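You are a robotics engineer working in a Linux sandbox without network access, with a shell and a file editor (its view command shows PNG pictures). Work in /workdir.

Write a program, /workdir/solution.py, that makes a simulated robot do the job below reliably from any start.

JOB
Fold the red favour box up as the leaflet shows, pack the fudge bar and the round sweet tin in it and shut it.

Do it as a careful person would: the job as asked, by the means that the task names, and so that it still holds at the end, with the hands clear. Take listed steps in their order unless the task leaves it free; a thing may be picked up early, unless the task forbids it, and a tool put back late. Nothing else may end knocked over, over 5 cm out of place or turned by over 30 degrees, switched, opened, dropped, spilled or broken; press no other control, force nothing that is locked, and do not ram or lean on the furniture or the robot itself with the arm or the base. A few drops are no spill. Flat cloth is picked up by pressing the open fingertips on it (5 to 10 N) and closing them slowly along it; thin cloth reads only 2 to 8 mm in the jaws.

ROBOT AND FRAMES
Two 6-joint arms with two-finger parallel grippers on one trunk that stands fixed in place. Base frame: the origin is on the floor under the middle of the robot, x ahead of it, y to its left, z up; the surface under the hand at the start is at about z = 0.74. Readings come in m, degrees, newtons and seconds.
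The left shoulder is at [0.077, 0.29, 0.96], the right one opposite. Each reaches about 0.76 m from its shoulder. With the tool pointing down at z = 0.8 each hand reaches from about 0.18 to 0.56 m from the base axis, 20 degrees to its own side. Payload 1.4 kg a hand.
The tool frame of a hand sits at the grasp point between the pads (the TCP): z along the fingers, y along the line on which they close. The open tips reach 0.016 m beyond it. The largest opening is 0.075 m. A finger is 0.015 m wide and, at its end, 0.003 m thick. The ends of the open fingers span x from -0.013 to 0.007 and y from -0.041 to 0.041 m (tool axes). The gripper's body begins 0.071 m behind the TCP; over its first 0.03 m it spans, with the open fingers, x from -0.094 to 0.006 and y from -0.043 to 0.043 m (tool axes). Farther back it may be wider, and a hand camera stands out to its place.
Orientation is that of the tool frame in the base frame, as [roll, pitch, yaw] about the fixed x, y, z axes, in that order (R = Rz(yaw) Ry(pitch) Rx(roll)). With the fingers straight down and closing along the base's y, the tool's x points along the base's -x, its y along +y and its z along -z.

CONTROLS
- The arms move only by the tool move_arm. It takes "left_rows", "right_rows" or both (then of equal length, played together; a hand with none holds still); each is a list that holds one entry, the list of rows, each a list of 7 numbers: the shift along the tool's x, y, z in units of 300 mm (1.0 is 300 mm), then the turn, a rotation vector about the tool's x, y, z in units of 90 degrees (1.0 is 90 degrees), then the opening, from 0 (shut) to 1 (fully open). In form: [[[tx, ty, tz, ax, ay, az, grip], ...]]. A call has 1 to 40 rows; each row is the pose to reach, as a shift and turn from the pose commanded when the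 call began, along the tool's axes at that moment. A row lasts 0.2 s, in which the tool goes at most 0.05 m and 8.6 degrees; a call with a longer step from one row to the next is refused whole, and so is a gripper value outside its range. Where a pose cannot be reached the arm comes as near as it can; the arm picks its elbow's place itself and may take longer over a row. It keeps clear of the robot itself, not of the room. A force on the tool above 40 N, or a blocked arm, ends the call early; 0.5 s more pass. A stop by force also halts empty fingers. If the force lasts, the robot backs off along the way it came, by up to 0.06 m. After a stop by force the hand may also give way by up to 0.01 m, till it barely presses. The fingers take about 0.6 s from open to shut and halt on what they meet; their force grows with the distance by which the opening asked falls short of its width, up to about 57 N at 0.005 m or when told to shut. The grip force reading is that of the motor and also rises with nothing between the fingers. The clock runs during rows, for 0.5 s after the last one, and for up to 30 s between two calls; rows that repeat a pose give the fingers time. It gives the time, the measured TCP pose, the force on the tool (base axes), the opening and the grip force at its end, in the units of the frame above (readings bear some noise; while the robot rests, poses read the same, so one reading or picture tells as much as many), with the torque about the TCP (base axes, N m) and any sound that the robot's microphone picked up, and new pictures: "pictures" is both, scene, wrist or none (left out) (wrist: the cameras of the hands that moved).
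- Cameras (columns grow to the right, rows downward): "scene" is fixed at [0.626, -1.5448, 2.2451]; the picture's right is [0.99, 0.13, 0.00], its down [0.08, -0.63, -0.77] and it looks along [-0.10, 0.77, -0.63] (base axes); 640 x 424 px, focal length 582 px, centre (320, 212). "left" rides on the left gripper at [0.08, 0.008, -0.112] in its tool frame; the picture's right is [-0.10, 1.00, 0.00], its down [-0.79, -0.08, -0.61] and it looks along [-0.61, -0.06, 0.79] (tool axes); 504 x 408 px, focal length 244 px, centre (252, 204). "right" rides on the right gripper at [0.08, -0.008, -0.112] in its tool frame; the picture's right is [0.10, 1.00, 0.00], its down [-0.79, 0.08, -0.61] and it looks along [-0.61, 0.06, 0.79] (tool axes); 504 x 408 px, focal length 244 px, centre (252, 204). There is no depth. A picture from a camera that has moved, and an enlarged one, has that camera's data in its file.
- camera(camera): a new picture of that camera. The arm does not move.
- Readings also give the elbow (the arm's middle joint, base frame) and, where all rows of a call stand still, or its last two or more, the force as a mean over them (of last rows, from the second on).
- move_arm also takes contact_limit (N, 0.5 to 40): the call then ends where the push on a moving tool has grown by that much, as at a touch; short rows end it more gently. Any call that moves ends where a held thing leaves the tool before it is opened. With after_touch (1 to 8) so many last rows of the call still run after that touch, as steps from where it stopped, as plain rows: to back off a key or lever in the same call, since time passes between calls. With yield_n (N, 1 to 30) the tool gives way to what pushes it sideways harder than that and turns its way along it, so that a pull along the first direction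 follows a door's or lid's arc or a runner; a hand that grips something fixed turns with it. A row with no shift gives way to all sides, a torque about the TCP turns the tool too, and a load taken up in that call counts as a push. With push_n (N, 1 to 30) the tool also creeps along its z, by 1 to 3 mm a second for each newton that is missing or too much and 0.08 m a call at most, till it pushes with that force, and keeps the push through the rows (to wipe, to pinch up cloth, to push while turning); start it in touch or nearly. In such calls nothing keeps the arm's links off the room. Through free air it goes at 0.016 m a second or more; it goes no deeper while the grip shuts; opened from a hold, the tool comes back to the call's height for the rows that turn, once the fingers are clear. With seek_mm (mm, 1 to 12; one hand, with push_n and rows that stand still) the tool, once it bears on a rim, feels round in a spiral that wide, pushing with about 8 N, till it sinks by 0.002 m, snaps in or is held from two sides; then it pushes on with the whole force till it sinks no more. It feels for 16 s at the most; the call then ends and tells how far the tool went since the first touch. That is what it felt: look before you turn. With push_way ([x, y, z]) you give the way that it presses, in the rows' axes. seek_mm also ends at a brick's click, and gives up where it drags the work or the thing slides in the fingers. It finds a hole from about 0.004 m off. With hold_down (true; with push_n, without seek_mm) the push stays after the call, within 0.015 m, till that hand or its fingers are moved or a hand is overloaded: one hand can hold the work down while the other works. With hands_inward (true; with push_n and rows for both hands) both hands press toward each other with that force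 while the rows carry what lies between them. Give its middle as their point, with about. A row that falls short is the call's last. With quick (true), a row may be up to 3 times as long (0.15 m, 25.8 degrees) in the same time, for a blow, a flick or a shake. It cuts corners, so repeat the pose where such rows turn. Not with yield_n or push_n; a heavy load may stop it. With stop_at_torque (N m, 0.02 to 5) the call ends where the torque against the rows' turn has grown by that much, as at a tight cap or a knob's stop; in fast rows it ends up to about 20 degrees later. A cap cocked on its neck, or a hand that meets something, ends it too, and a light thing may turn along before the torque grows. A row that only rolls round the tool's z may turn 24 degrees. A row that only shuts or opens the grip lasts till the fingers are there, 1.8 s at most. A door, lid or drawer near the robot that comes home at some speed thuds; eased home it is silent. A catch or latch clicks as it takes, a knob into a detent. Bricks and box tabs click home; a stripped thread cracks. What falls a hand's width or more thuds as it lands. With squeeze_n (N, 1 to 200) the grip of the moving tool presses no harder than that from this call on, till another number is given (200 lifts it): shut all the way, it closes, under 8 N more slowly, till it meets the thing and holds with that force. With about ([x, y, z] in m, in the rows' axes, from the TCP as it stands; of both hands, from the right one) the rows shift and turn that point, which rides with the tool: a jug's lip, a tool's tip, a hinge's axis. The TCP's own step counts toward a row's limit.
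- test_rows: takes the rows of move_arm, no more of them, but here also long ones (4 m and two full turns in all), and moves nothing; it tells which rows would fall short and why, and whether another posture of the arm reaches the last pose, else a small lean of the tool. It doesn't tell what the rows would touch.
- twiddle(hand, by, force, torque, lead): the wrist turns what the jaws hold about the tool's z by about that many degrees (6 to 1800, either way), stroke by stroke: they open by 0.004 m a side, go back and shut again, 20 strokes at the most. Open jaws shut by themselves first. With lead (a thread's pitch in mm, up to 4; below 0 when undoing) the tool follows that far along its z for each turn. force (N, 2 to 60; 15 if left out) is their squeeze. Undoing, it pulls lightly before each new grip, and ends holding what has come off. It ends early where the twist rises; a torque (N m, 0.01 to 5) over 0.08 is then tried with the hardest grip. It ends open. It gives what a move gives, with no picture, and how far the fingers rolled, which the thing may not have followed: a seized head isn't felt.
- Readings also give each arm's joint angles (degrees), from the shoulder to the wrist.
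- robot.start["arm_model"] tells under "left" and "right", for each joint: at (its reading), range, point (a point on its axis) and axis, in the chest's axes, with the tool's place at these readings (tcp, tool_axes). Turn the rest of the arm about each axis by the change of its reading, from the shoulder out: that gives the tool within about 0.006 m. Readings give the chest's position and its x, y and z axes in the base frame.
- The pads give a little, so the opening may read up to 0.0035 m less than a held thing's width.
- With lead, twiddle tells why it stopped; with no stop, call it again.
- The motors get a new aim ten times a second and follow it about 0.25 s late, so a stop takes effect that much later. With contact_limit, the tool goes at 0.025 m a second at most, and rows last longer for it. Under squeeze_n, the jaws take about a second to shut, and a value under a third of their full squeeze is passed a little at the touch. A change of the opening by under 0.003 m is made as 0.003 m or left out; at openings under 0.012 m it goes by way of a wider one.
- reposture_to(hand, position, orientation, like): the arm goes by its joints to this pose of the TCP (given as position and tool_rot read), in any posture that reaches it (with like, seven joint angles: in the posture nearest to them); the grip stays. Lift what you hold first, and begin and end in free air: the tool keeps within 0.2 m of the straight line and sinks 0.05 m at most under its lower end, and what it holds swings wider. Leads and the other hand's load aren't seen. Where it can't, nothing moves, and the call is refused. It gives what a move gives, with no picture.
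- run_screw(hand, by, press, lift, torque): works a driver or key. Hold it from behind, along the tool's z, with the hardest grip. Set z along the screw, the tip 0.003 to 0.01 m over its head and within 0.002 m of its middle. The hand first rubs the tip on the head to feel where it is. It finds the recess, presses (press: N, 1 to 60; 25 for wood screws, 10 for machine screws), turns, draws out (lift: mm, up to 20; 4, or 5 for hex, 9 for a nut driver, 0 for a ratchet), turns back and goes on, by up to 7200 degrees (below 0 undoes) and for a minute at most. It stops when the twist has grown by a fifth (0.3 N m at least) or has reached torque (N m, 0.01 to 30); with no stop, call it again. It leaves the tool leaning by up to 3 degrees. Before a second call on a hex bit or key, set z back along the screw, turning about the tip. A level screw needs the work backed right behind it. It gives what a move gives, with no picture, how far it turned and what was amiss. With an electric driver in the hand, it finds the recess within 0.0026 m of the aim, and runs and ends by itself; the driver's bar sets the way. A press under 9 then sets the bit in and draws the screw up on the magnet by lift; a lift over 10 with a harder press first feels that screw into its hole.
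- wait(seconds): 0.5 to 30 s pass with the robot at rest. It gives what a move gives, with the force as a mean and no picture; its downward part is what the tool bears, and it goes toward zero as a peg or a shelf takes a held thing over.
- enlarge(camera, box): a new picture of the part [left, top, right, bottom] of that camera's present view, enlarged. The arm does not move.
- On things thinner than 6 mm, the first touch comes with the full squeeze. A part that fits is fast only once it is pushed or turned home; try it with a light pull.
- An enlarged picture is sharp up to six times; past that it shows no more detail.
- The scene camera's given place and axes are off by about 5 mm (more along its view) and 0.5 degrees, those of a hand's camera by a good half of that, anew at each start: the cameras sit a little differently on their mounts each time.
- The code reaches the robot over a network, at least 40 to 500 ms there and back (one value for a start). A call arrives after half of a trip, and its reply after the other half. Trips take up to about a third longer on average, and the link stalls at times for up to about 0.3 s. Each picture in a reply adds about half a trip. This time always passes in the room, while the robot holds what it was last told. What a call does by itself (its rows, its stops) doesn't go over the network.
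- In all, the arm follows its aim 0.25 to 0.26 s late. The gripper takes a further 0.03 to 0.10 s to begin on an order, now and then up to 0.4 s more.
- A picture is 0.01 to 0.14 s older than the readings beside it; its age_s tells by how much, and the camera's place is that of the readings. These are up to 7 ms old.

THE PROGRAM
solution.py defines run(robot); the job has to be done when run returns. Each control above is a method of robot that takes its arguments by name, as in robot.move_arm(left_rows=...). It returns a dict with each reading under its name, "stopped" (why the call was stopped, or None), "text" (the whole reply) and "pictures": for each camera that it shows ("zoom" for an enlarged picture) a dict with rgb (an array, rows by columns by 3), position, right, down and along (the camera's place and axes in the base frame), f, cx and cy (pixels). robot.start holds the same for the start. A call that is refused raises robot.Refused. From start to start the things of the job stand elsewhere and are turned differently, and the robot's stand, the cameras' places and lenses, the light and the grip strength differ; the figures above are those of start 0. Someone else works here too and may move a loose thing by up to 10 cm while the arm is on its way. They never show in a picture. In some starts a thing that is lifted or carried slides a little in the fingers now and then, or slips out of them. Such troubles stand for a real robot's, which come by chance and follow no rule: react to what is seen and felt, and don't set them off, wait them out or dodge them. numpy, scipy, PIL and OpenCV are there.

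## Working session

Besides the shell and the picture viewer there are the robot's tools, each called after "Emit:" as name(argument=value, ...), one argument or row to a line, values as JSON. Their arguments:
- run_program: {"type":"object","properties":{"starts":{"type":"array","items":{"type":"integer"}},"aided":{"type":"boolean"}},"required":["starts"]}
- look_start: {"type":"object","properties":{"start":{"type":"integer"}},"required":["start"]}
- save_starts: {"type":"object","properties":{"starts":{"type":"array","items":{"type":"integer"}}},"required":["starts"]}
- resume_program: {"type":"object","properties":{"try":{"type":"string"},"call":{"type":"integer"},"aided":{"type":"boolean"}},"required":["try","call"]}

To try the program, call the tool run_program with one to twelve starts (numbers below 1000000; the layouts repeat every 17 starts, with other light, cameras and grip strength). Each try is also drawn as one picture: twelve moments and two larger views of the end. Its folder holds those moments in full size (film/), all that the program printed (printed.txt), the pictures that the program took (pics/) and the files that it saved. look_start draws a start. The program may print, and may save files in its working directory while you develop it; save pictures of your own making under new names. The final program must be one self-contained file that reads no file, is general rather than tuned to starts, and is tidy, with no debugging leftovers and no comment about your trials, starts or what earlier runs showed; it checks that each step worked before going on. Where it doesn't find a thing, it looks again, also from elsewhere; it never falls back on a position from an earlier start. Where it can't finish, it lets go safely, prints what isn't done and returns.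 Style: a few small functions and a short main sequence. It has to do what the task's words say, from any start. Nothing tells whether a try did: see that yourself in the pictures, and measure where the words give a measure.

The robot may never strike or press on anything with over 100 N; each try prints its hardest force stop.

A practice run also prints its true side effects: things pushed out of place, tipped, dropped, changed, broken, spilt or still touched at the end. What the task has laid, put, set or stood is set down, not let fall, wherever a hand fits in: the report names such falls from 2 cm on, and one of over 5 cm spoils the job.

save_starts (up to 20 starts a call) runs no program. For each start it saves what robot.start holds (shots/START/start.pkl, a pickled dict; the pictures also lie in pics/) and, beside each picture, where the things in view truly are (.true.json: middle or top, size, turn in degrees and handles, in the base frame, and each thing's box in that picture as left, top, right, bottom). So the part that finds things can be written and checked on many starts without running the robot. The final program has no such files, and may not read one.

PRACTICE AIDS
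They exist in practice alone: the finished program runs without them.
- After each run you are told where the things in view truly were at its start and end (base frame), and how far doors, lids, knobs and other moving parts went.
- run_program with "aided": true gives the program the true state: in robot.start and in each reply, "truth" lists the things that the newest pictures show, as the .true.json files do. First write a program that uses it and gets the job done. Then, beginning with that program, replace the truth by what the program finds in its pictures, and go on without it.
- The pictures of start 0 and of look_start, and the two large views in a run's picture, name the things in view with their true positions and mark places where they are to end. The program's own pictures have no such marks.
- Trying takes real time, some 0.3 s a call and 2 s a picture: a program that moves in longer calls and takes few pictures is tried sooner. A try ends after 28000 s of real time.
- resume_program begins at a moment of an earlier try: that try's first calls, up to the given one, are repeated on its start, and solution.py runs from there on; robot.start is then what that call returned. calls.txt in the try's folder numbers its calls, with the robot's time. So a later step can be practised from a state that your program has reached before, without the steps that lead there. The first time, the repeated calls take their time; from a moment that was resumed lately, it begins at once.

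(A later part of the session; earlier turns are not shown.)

```bash
cd /workdir/dev; cp -r src /tmp/src082; cat > /tmp/e.py <<'E'
from ed import *
sub('h','''or else in any."""''','''or else in any; or None."""''')
sub('h','''((0.25, 1), (0.5, 1), (0.5, 20), (0.5, 38), (0.5, 43))''','''((0.25, 1), (0.5, 1), (0.5, 20), (0.2, 30))''')
sub('h','''    raise Failed(f"the {name} cannot be gripped where it lies")

''','''    return None


def nudge(arm, name):
    """Push the far end of a long thing away with the shut fingertips, so that its near end swings toward the arm."""
    thing, (length, width, height) = arm.rig.room.things[name], SIZES[name]
    end, side, _ = np.sign(apply(inv(thing), FOOT[arm.hand]))
    places = [apply(thing @ pose(length / 4 * end * X, turn * end * side * Z), (-0.6 * length * end, (width / 2 + off) * side, up - height))
              for turn, off, up in ((0, 0.025, 0.06), (0, 0.025, 0.008), (0, 0, 0.008), (25, 0, 0.008), (50, 0, 0.008), (45, 0.02, 0.06))]
    above, down, *push = arm.plan(*(Step(tips_at(place)) for place in places))
    arm.travel(above)
    arm.move(down)
    arm.trim()
    arm.move(*push, pace=0.006)
    locate(arm.rig, name)

''')
fn('h','''def pick_up(arm, name):
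    """Hover over a thing on the table, look at it closely and take it. A flat line of sight tells little of its distance."""
    rig, planned, steps = arm.rig, arm.rig.room.things[name], plan_grip(arm, name)
    if not steps:
        raise Failed(f"the {name} cannot be gripped where it lies")
    arm.travel(steps[0])
    rig.sight(name, planned[:3, 3], 0.09)
    sight, shift = unit((planned - arm.tool @ rig.tracker.mounts[arm.hand])[:3, 3]), (rig.room.things[name] - planned)[:3, 3]
    shift[:2] -= max(0, 1 - 3 * sight[2]**2) * (sight @ shift) * sight[:2]
    turn = (turn_of(inv(planned) @ rig.room.things[name])[2] + 90) % 180 - 90
    if norm(shift) > 0.02 or abs(turn) > 10:
        raise Failed(f"the {name} has moved")
    rig.room.things[name] = pose(shift) @ planned @ spin(Z, turn)
    take(arm, name, rig.room.things[name] @ inv(planned) @ steps[1].pose)
''')
fn('h','''def take_from_wall(arm, name):
    """Take a thing in the box up again if it lies where the lid's flaps go and the hand can get at it."""
    if arm.rig.room.gap_to(name, apply(arm.rig.box, LID_FLAPS)).min() < 0.008 and (steps := plan_grip(arm, name)):
        with suppress(Failed):
            arm.travel(steps[0])
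            take(arm, name, steps[1].pose)
            arm.makeshift = False
''')
fn('h','''def bring_to_hand(arm, name):
    """Fetch a thing that lies awkwardly or at the edge of the arm's reach, with the box out of the way."""
    rig, place, is_long = arm.rig, arm.rig.room.things[name][:3, 3], name == "fudge bar"
    loose = not arm.load and beside("floor", apply(inv(rig.box), place)) > 0.02
    if loose and (is_long and reach_to(arm, place) > 0.645 or not plan_grip(arm, name)):
        carry(arm.other, ASIDE_ZONE)
        locate(rig, name)
        if is_long and not plan_grip(arm, name):
            nudge(arm, name)
        pick_up(arm, name)
    if arm.load:
        set_down(arm, places_at_hand(arm))
''')
sub('h','''    if not arm.load:
        carry(arm, SHUT_ZONE, 3)''','''    if not arm.load:
        bring_to_hand(arm, name)
        carry(arm, SHUT_ZONE, 3)''')
sub('e','''        view = self.view("right")
        self.room.locate''','''        self.call("wait", seconds=0.5)
        view = self.view("right")
        self.room.locate''')
sub('c','''            self.follow([(end, self.preload, self.jaws)])''','''            self.follow([(end, self.preload, self.jaws)] * 4)''')
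sub('d','''        score = sum(cv2.filter2D(np.float32(image), -1, kernel) for image, kernel in terms if np.ndim(image))''','''        score = sum(cv2.filter2D(np.float32(image), -1, kernel, borderType=cv2.BORDER_CONSTANT)
                    for image, kernel in terms if np.ndim(image))''')
sub('d','''        if score < LEAST_FIT[name]:''','''        unmoved = name in self.things and norm((top - self.things[name])[:2, 3]) < 0.012
        if score < LEAST_FIT[name] - 0.35 * unmoved:''')
sub('g','''        if rig.angle(wing) < 82:
            sweep(arm, wing, (141 * arm.side, 195), 178, 8)''','''        sweep(arm, wing, (141 * arm.side, 195), 178, 8)''')
sub('g','''    """Bend the lid forward, so that it rests low enough for the jaws to span its tuck flap."""''','''    """Bend the lid forward till the jaws can span its tuck flap. If it sticks, fold the wing that stands out more anew."""''')
sub('g','''    require(rig, "lid", 15)''','''    if rig.angle("lid") < 15:
        fold_wing(min(rig.arms, key=lambda hand: rig.angle(f"{hand.hand} lid wing")))
        raise Failed("the lid has not come down")''')
show('f','carry');show('a','beside');show('b','surplus');show('f','take_hold')
E
./py /tmp/e.py; cat fake.py | tail -12; ./py se.py fudge 082_start52 082_start60
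```

```text
def carry(arm, zone, slack=1):
    """Take the box by its front wall to a free place in this zone; once its walls are locked, just off the table."""
    rig, place = arm.rig, free_place(arm.rig, *zone)
    for _ in range(3):
        if not box_is_at(rig, place, slack):
            hold(arm)
            stand_by(arm.other)
            way = way_to(rig, place, [pose(0.006 * Z * ("left outer wall" in rig.locked)), tipping(arm, 7)])
            grasp = inv(rig.box) @ arm.goal
            rig.expect_box(way[-1])
            arm.move(*(Step(T @ grasp) for T in way))
            arm.move(Step(pose(0.001 * Z) @ rig.box @ grasp), pace=0.005)
            settle(arm)
            hold(arm)
            rig.look()
    if not box_is_at(rig, place, 3):
        raise Failed("the box does not follow the hand")
from ld import *
st=pickle.load(open(f'/workdir/runs/{sys.argv[1]}/mark_{sys.argv[2]}.pkl','rb'))
rig=Rig.__new__(Rig);rig.__dict__.update(st['rig']);rig.readings=st['readings']
rig.tracker=Tracker.__new__(Tracker);rig.tracker.__dict__.update(st['tracker']);rig.room=Room();rig.room.__dict__.update(st['room'])
L,R=rig.left,rig.right=rig.arms=Arm.__new__(Arm),Arm.__new__(Arm)
for a,d in zip(rig.arms,st['arms']): a.__dict__.update(d);a.rig=rig
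def follow(a,rows,**o):
    a.aim=rows[-1][0];T=a.command=link_poses(a.hand,a.aim)[-1];r=rig.readings
    r[a.hand+'_position']=T[:3,3];r[a.hand+'_tool_rot']=Rotation.from_matrix(T[:3,:3]).as_euler('xyz',degrees=True);r[a.hand+'_gripper_width']=max(rows[-1][2],SIZES[a.load][1] if a.load else 0)
    B=inv(rig.box)@a.tool;print(' ',sys._getframe(2).f_code.co_name,a.hand[0],np.round(apply(B,TIP*Z)*1000),B[:3,2])
Arm.follow=follow;Rig.look=lambda *a:[];Rig.sight=lambda *a:None;Arm.trim=lambda a:None
exec(sys.argv[3])
082_start52 045:1.78(710,5,42) 529:1.82(718,-22,42) 533:1.25(698,-47,42) 543:1.62(726,-21,40) 545:1.22(765,-2,44) 554:1.75(719,-25,44) 556:1.63(743,-10,46) 565:1.70(719,-25,40) 567:1.76(740,-10,42) 576:1.88(720,-24,40) 578:1.24(753,1,46)
082_start60 045:0.67(454,-166,50)MISS 047:0.97(450,-169,50) 428:0.64(447,-171,48) 430:1.08(448,-169,48) 432:0.77(446,-169,50) 445:0.70(448,-172,48) 447:1.09(449,-171,48) 449:0.84(447,-168,50) 462:0.37(460,-169,46)MISS 464:0.86(450,-170,48) 466:0.93(448,-169,50)Traceback (most recent call last):
  File "/tmp/e.py", line 78, in <module>
    show('f','carry');show('a','beside');show('b','surplus');show('f','take_hold')
                      ~~~~^^^^^^^^^^^^^^
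  File "/workdir/dev/ed.py", line 16, in show
    ind=re.search(rf'^( *)(def|class) {n}\b',s,re.M)[1];i,j=span(s,n,ind);print(s[i:j])
        ~~~~~~~~~~~~~~~~~~~~~~~~~~~~~~~~~~~~~~~~~~~~^^^
TypeError: 'NoneType' object is not subscriptable
```

```bash
cd /workdir/dev; grep -h -A4 "def beside\|def surplus" src/*.py | cut -c1-140; cat > /tmp/c.py <<'E'
import builtins
Arm.follow=lambda a,rows,**o:(setattr(builtins,'_p',print),setattr(builtins,'print',lambda *a:0),follow(a,rows),setattr(builtins,'print',_p))
o=[]
for lab,zone in (('tuck',None),('aside',(.345,.2,-85)),('shut',(.38,.13,-49))):
    if zone: rig.expect_box(pose((*zone[:2],rig.box[2,3]),zone[2]*Z))
    for n in GOODS:
        s=plan_grip(R,n);G=s and inv(rig.room.things[n])@s[1].pose
        o.append(f"{lab[0]}{n[0]}:"+(f"{apply(G,TIP*Z)[0]*1e3:.0f}/{np.degrees(np.arcsin(abs(G[0,1])))*(n[0]=='f'):.0f}{'m'*R.makeshift} c{R.strain(s[1])[1].sum():.0f}" if s else 'NONE'))
print(sys.argv[1],'%.3f'%reach_to(R,rig.room.things['fudge bar'][:3,3]),*o)
E
for s in 082_start{51..62} ; do ./py fake.py $s tuck "$(cat /tmp/c.py)"; done; ls -d ../runs/07[67]* | tr '\n' ' '
```

```text
def beside(name, points):
    """How far these points of the flat blank lie outside a panel's outline."""
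    outline = PANELS[name].outline
    out = unit((np.roll(outline, -1, 0) - outline) @ spin(Z, 90)[:3, :3])
    return (out @ np.swapaxes(points, -1, -2) - (outline * out).sum(1)[:, None]).max(-2)
--
    def surplus(self, share=0.5):
        return (self.found - share * self.due).sum()


class Tracker:
082_start51 0.535 tf:-0/0 c0 ts:-0/0m c0 af:-0/0 c0 as:-0/0 c2 sf:11/1m c0 ss:-0/0 c12
082_start52 0.717 tf:-23/20m c5 ts:0/0m c6 af:-23/20m c5 as:-0/0 c17 sf:-23/20m c5 ss:-0/0 c17
082_start53 0.648 tf:NONE ts:0/0 c21 af:9/30m c28 as:0/0 c0 sf:NONE ss:0/0m c0
082_start54 0.360 tf:0/0 c0 ts:0/0 c21 af:0/0 c0 as:0/0 c21 sf:0/0 c1 ss:-0/0 c66
082_start55 0.594 tf:0/0 c0 ts:0/0m c1 af:0/0 c0 as:-0/0 c6 sf:-11/1m c0 ss:0/0m c1
082_start56 0.469 tf:0/0 c0 ts:0/0 c21 af:0/0 c0 as:-0/0 c0 sf:12/1m c0 ss:-0/0 c6
082_start57 0.330 tf:-0/0 c0 ts:0/0 c21 af:-0/0 c0 as:0/0 c0 sf:12/1m c0 ss:-0/0 c6
082_start58 0.609 tf:0/0 c0 ts:0/0 c21 af:0/0 c0 as:-0/0 c0 sf:-11/1m c0 ss:0/0 c6
082_start59 0.521 tf:0/0 c0 ts:-0/0m c0 af:0/0 c0 as:-0/0 c0 sf:-12/1m c0 ss:0/0 c18
082_start60 0.411 tf:0/0 c0 ts:0/0 c45 af:0/0 c0 as:0/0 c0 sf:12/1m c0 ss:0/0 c45
082_start61 0.594 tf:0/0 c0 ts:0/0 c21 af:0/0 c0 as:0/0 c0 sf:-12/1m c0 ss:-0/0 c6
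082_start62 0.393 tf:-0/0 c0 ts:0/0 c21 af:-0/0 c0 as:0/0 c0 sf:0/0 c0 ss:-0/0 c6
../runs/076_start17 ../runs/076_start18 ../runs/076_start19 ../runs/076_start21 ../runs/076_start23 ../runs/076_start24 ../runs/076_start25 ../runs/076_start26 ../runs/076_start27 ../runs/076_start29 ../runs/076_start32 ../runs/076_start37 ../runs/077_start34 ../runs/077_start35 ../runs/077_start36 ../runs/077_start38 ../runs/077_start39 ../runs/077_start41 ../runs/077_start42 ../runs/077_start43 ../runs/077_start44 ../runs/077_start46 ../runs/077_start47 ../runs/077_start50 
```

```bash
cd /workdir/dev; cat > /tmp/e.py <<'E'
from ed import *
sub('h','''beside("floor", apply(inv(rig.box), place)) > 0.02''','''norm((place - rig.box[:3, 3])[:2]) > 0.09''')
E
./py /tmp/e.py; cat >> exp.py <<'E'
def st_fetch(rig):
    a=rig.right;n='fudge bar';stand_by(rig.left);locate(rig,n)
    def tell(t):
        rig.view('scene');DEV.pop('views');x=DEV['T']['fudge bar'];print('M',t,I((np.array(x['centre'])+DEV['off'])*1e3),x['yaw'],x.get('tilt',''))
    tell('at')
    if not plan_grip(a,n) or abs(rig.room.things[n][0,3])<.67 and int(rig.robot.start['left_position'][0]*1e4)%2: nudge(a,n);tell('nudged')
    pick_up(a,n);tell('picked');set_down(a,places_at_hand(a));tell('set')
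E
./py fake.py 082_start53 p1 "
rig.expect_box(pose((.345,.2,rig.box[2,3]),-85*Z));n='fudge bar';rig.room.things[n][:2,3]=.651,.024;print(turn_of(rig.room.things[n]),plan_grip(R,n));nudge(R,n)
rig.room.things[n]=pose((.66,.04,.768),0*Z);s=plan_grip(R,n);print(inv(rig.room.things[n])@s[1].pose);pick_up(R,n)" 2>&1 | cut -c1-100 | tail -22; python3 go.py real 0 sur,fetch
```

```text
[0. 0. 0.] [Step(pose=array([[-0.7, -0. ,  0.7,  0.6],
       [-0. ,  1. ,  0. ,  0. ],
       [-0.7,  0. , -0.7,  0.8],
       [ 0. ,  0. ,  0. ,  1. ]]), jaws=0.075, force=array([0., 0., 0.]), point=array([0., 0., 0.]),
       [-0. ,  1. ,  0. ,  0. ],
       [-0.7,  0. , -0.7,  0.8],
       [ 0. ,  0. ,  0. ,  1. ]]), jaws=0.075, force=array([0., 0., 0.]), point=array([0., 0., 0.]),
Traceback (most recent call last):
  File "/workdir/dev/fake.py", line 13, in <module>
    exec(sys.argv[3])
    ~~~~^^^^^^^^^^^^^
  File "<string>", line 2, in <module>
  File "/workdir/dev/src/h_main.py", line 71, in nudge
    above, down, *push = arm.plan(*(Step(tips_at(place)) for place in places))
                         ~~~~~~~~^^^^^^^^^^^^^^^^^^^^^^^^^^^^^^^^^^^^^^^^^^^^^
  File "/workdir/dev/src/c_motion.py", line 235, in plan
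    raise Failed(f"the {self.hand} hand cannot reach its work")
base.Failed: the right hand cannot reach its work
```

```bash
cd /workdir/dev; ./py fake.py 082_start53 p1 "
rig.expect_box(pose((.345,.2,rig.box[2,3]),-85*Z));n='fudge bar';rig.room.things[n]=pose((.651,.024,.768),132*Z);print(plan_grip(R,n) and 1)
P=Arm.plan
def pl(a,*S,**k):
    for s in S: c=a.strain(s)[1];print(c[:,c.sum(0).argmin()].round(),(c.sum(0)<100).sum())
    return P(a,*S,**k)
Arm.plan=pl
nudge(R,n);Arm.plan=P
rig.room.things[n]=pose((.66,.04,.768),0*Z);s=plan_grip(R,n);print((inv(rig.room.things[n])@s[1].pose*1000).round());pick_up(R,n)" 2>&1 | cut -c1-100 | tail -22; ./py -c "
from ed import *
show('c','gaps')"
```

```text
None
[0. 0. 0.] 401
[0. 0. 0.] 183
[0. 0. 0.] 81
[10000.     0.     0.] 0
[10000.     0.     0.] 0
[0. 0. 0.] 260
Traceback (most recent call last):
  File "/workdir/dev/fake.py", line 13, in <module>
    exec(sys.argv[3])
    ~~~~^^^^^^^^^^^^^
  File "<string>", line 8, in <module>
  File "/workdir/dev/src/h_main.py", line 71, in nudge
    above, down, *push = arm.plan(*(Step(tips_at(place)) for place in places))
                         ~~~~~~~~^^^^^^^^^^^^^^^^^^^^^^^^^^^^^^^^^^^^^^^^^^^^^
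  File "<string>", line 6, in pl
  File "/workdir/dev/src/c_motion.py", line 235, in plan
    raise Failed(f"the {self.hand} hand cannot reach its work")
base.Failed: the right hand cannot reach its work
    def gaps(self, links, width, panels):
        """How far each ball of this arm is from the card, and from the other arm and the room."""
        big = BALL_RADIUS > 0.005
        others = hull(self.other.links(self.other.joints), self.other.width)[big]
        balls = hull(links, self.width if self.load else width).reshape(-1, 3)
        card = [distance_to_panel(name, T, balls) for name, T in (panels or self.rig.panels()).items()]
        berth = np.resize(0.03 - BALL_MARGIN, len(balls))
        hard = [(cdist(balls, others) - (BALL_RADIUS + BALL_BERTH)[big]).min(1) - np.resize(BALL_BERTH, len(balls)),
                balls[:, 2] - TABLE, self.rig.room.gap(balls, berth) - berth]
        return np.reshape([np.min(card, 0), np.min(hard, 0)], (2, -1, len(BALL_RADIUS))) - BALL_RADIUS
```

```bash
cd /workdir/dev; cat > /tmp/e.py <<'E'
from ed import *
fn('h','''def nudge(arm, name):
    """Push the far end of a long thing away with the shut fingertips, so that its near end swings toward the arm."""
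    things, (length, width, height) = arm.rig.room.things, SIZES[name]
    end, side, _ = np.sign(apply(inv(things[name]), FOOT[arm.hand]))
    pivot = pose(length / 4 * end * X)
    *way, things[name] = things[name] @ pivot @ spin(Z, end * side * np.array([0, 0, 0, 25, 50, 45, 50])) @ inv(pivot)
    above, down, *push = arm.plan(*(Step(tips_at(apply(T, (-0.35 * length * end, (width / 2 + off) * side, up - height))))
                                    for T, off, up in zip(way, mm(25, 25, 0, 0, 0, 20), mm(60, 8, 8, 8, 8, 60))))
    arm.travel(above)
    arm.move(down)
    arm.trim()
    arm.move(*push, pace=0.006)
    locate(arm.rig, name)
''')
E
./py /tmp/e.py; grep -A2 "^def mm" src/a_geom.py; ./py fake.py 082_start53 p1 "
rig.expect_box(pose((.345,.2,rig.box[2,3]),-85*Z));n='fudge bar';rig.room.things[n]=pose((.651,.024,.768),132*Z);print(plan_grip(R,n) and 1)
nudge(R,n);T=rig.room.things[n];print(T[:3,3]*1000,turn_of(T))
s=plan_grip(R,n);print((inv(rig.room.things[n])@s[1].pose*1000).round());pick_up(R,n)" 2>&1 | cut -c1-100 | tail -22; python3 go.py real 0 sur,fetch
```

```text
def mm(*lengths):
    return np.array(lengths) / 1000

None
  nudge r [255. 271.  68.] [-0.5  0.5 -0.7]
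  nudge r [255. 271.  16.] [-0.5  0.5 -0.7]
  nudge r [233. 324.  68.] [-0.7  0.6 -0.5]
  begin r [240. 180. 129.] [-0.5  0.5 -0.7]
[658.4  41.5 768. ] [  -0.   -0. -178.]
[[  687.    17.  -726.    23.]
 [   12. -1000.   -13.     0.]
 [ -726.     0.  -687.    -0.]
 [    0.     0.     0.  1000.]]
  pick_up r [185. 287.  71.] [ 0.   0.7 -0.7]
  take r [185. 287.  41.] [ 0.   0.7 -0.7]
  take r [185. 287.  16.] [ 0.   0.7 -0.7]
  grip_lightly r [185. 287.  16.] [ 0.   0.7 -0.7]
  grip_lightly r [185. 287.  16.] [ 0.   0.7 -0.7]
  take r [185. 287.  56.] [ 0.   0.7 -0.7]
```

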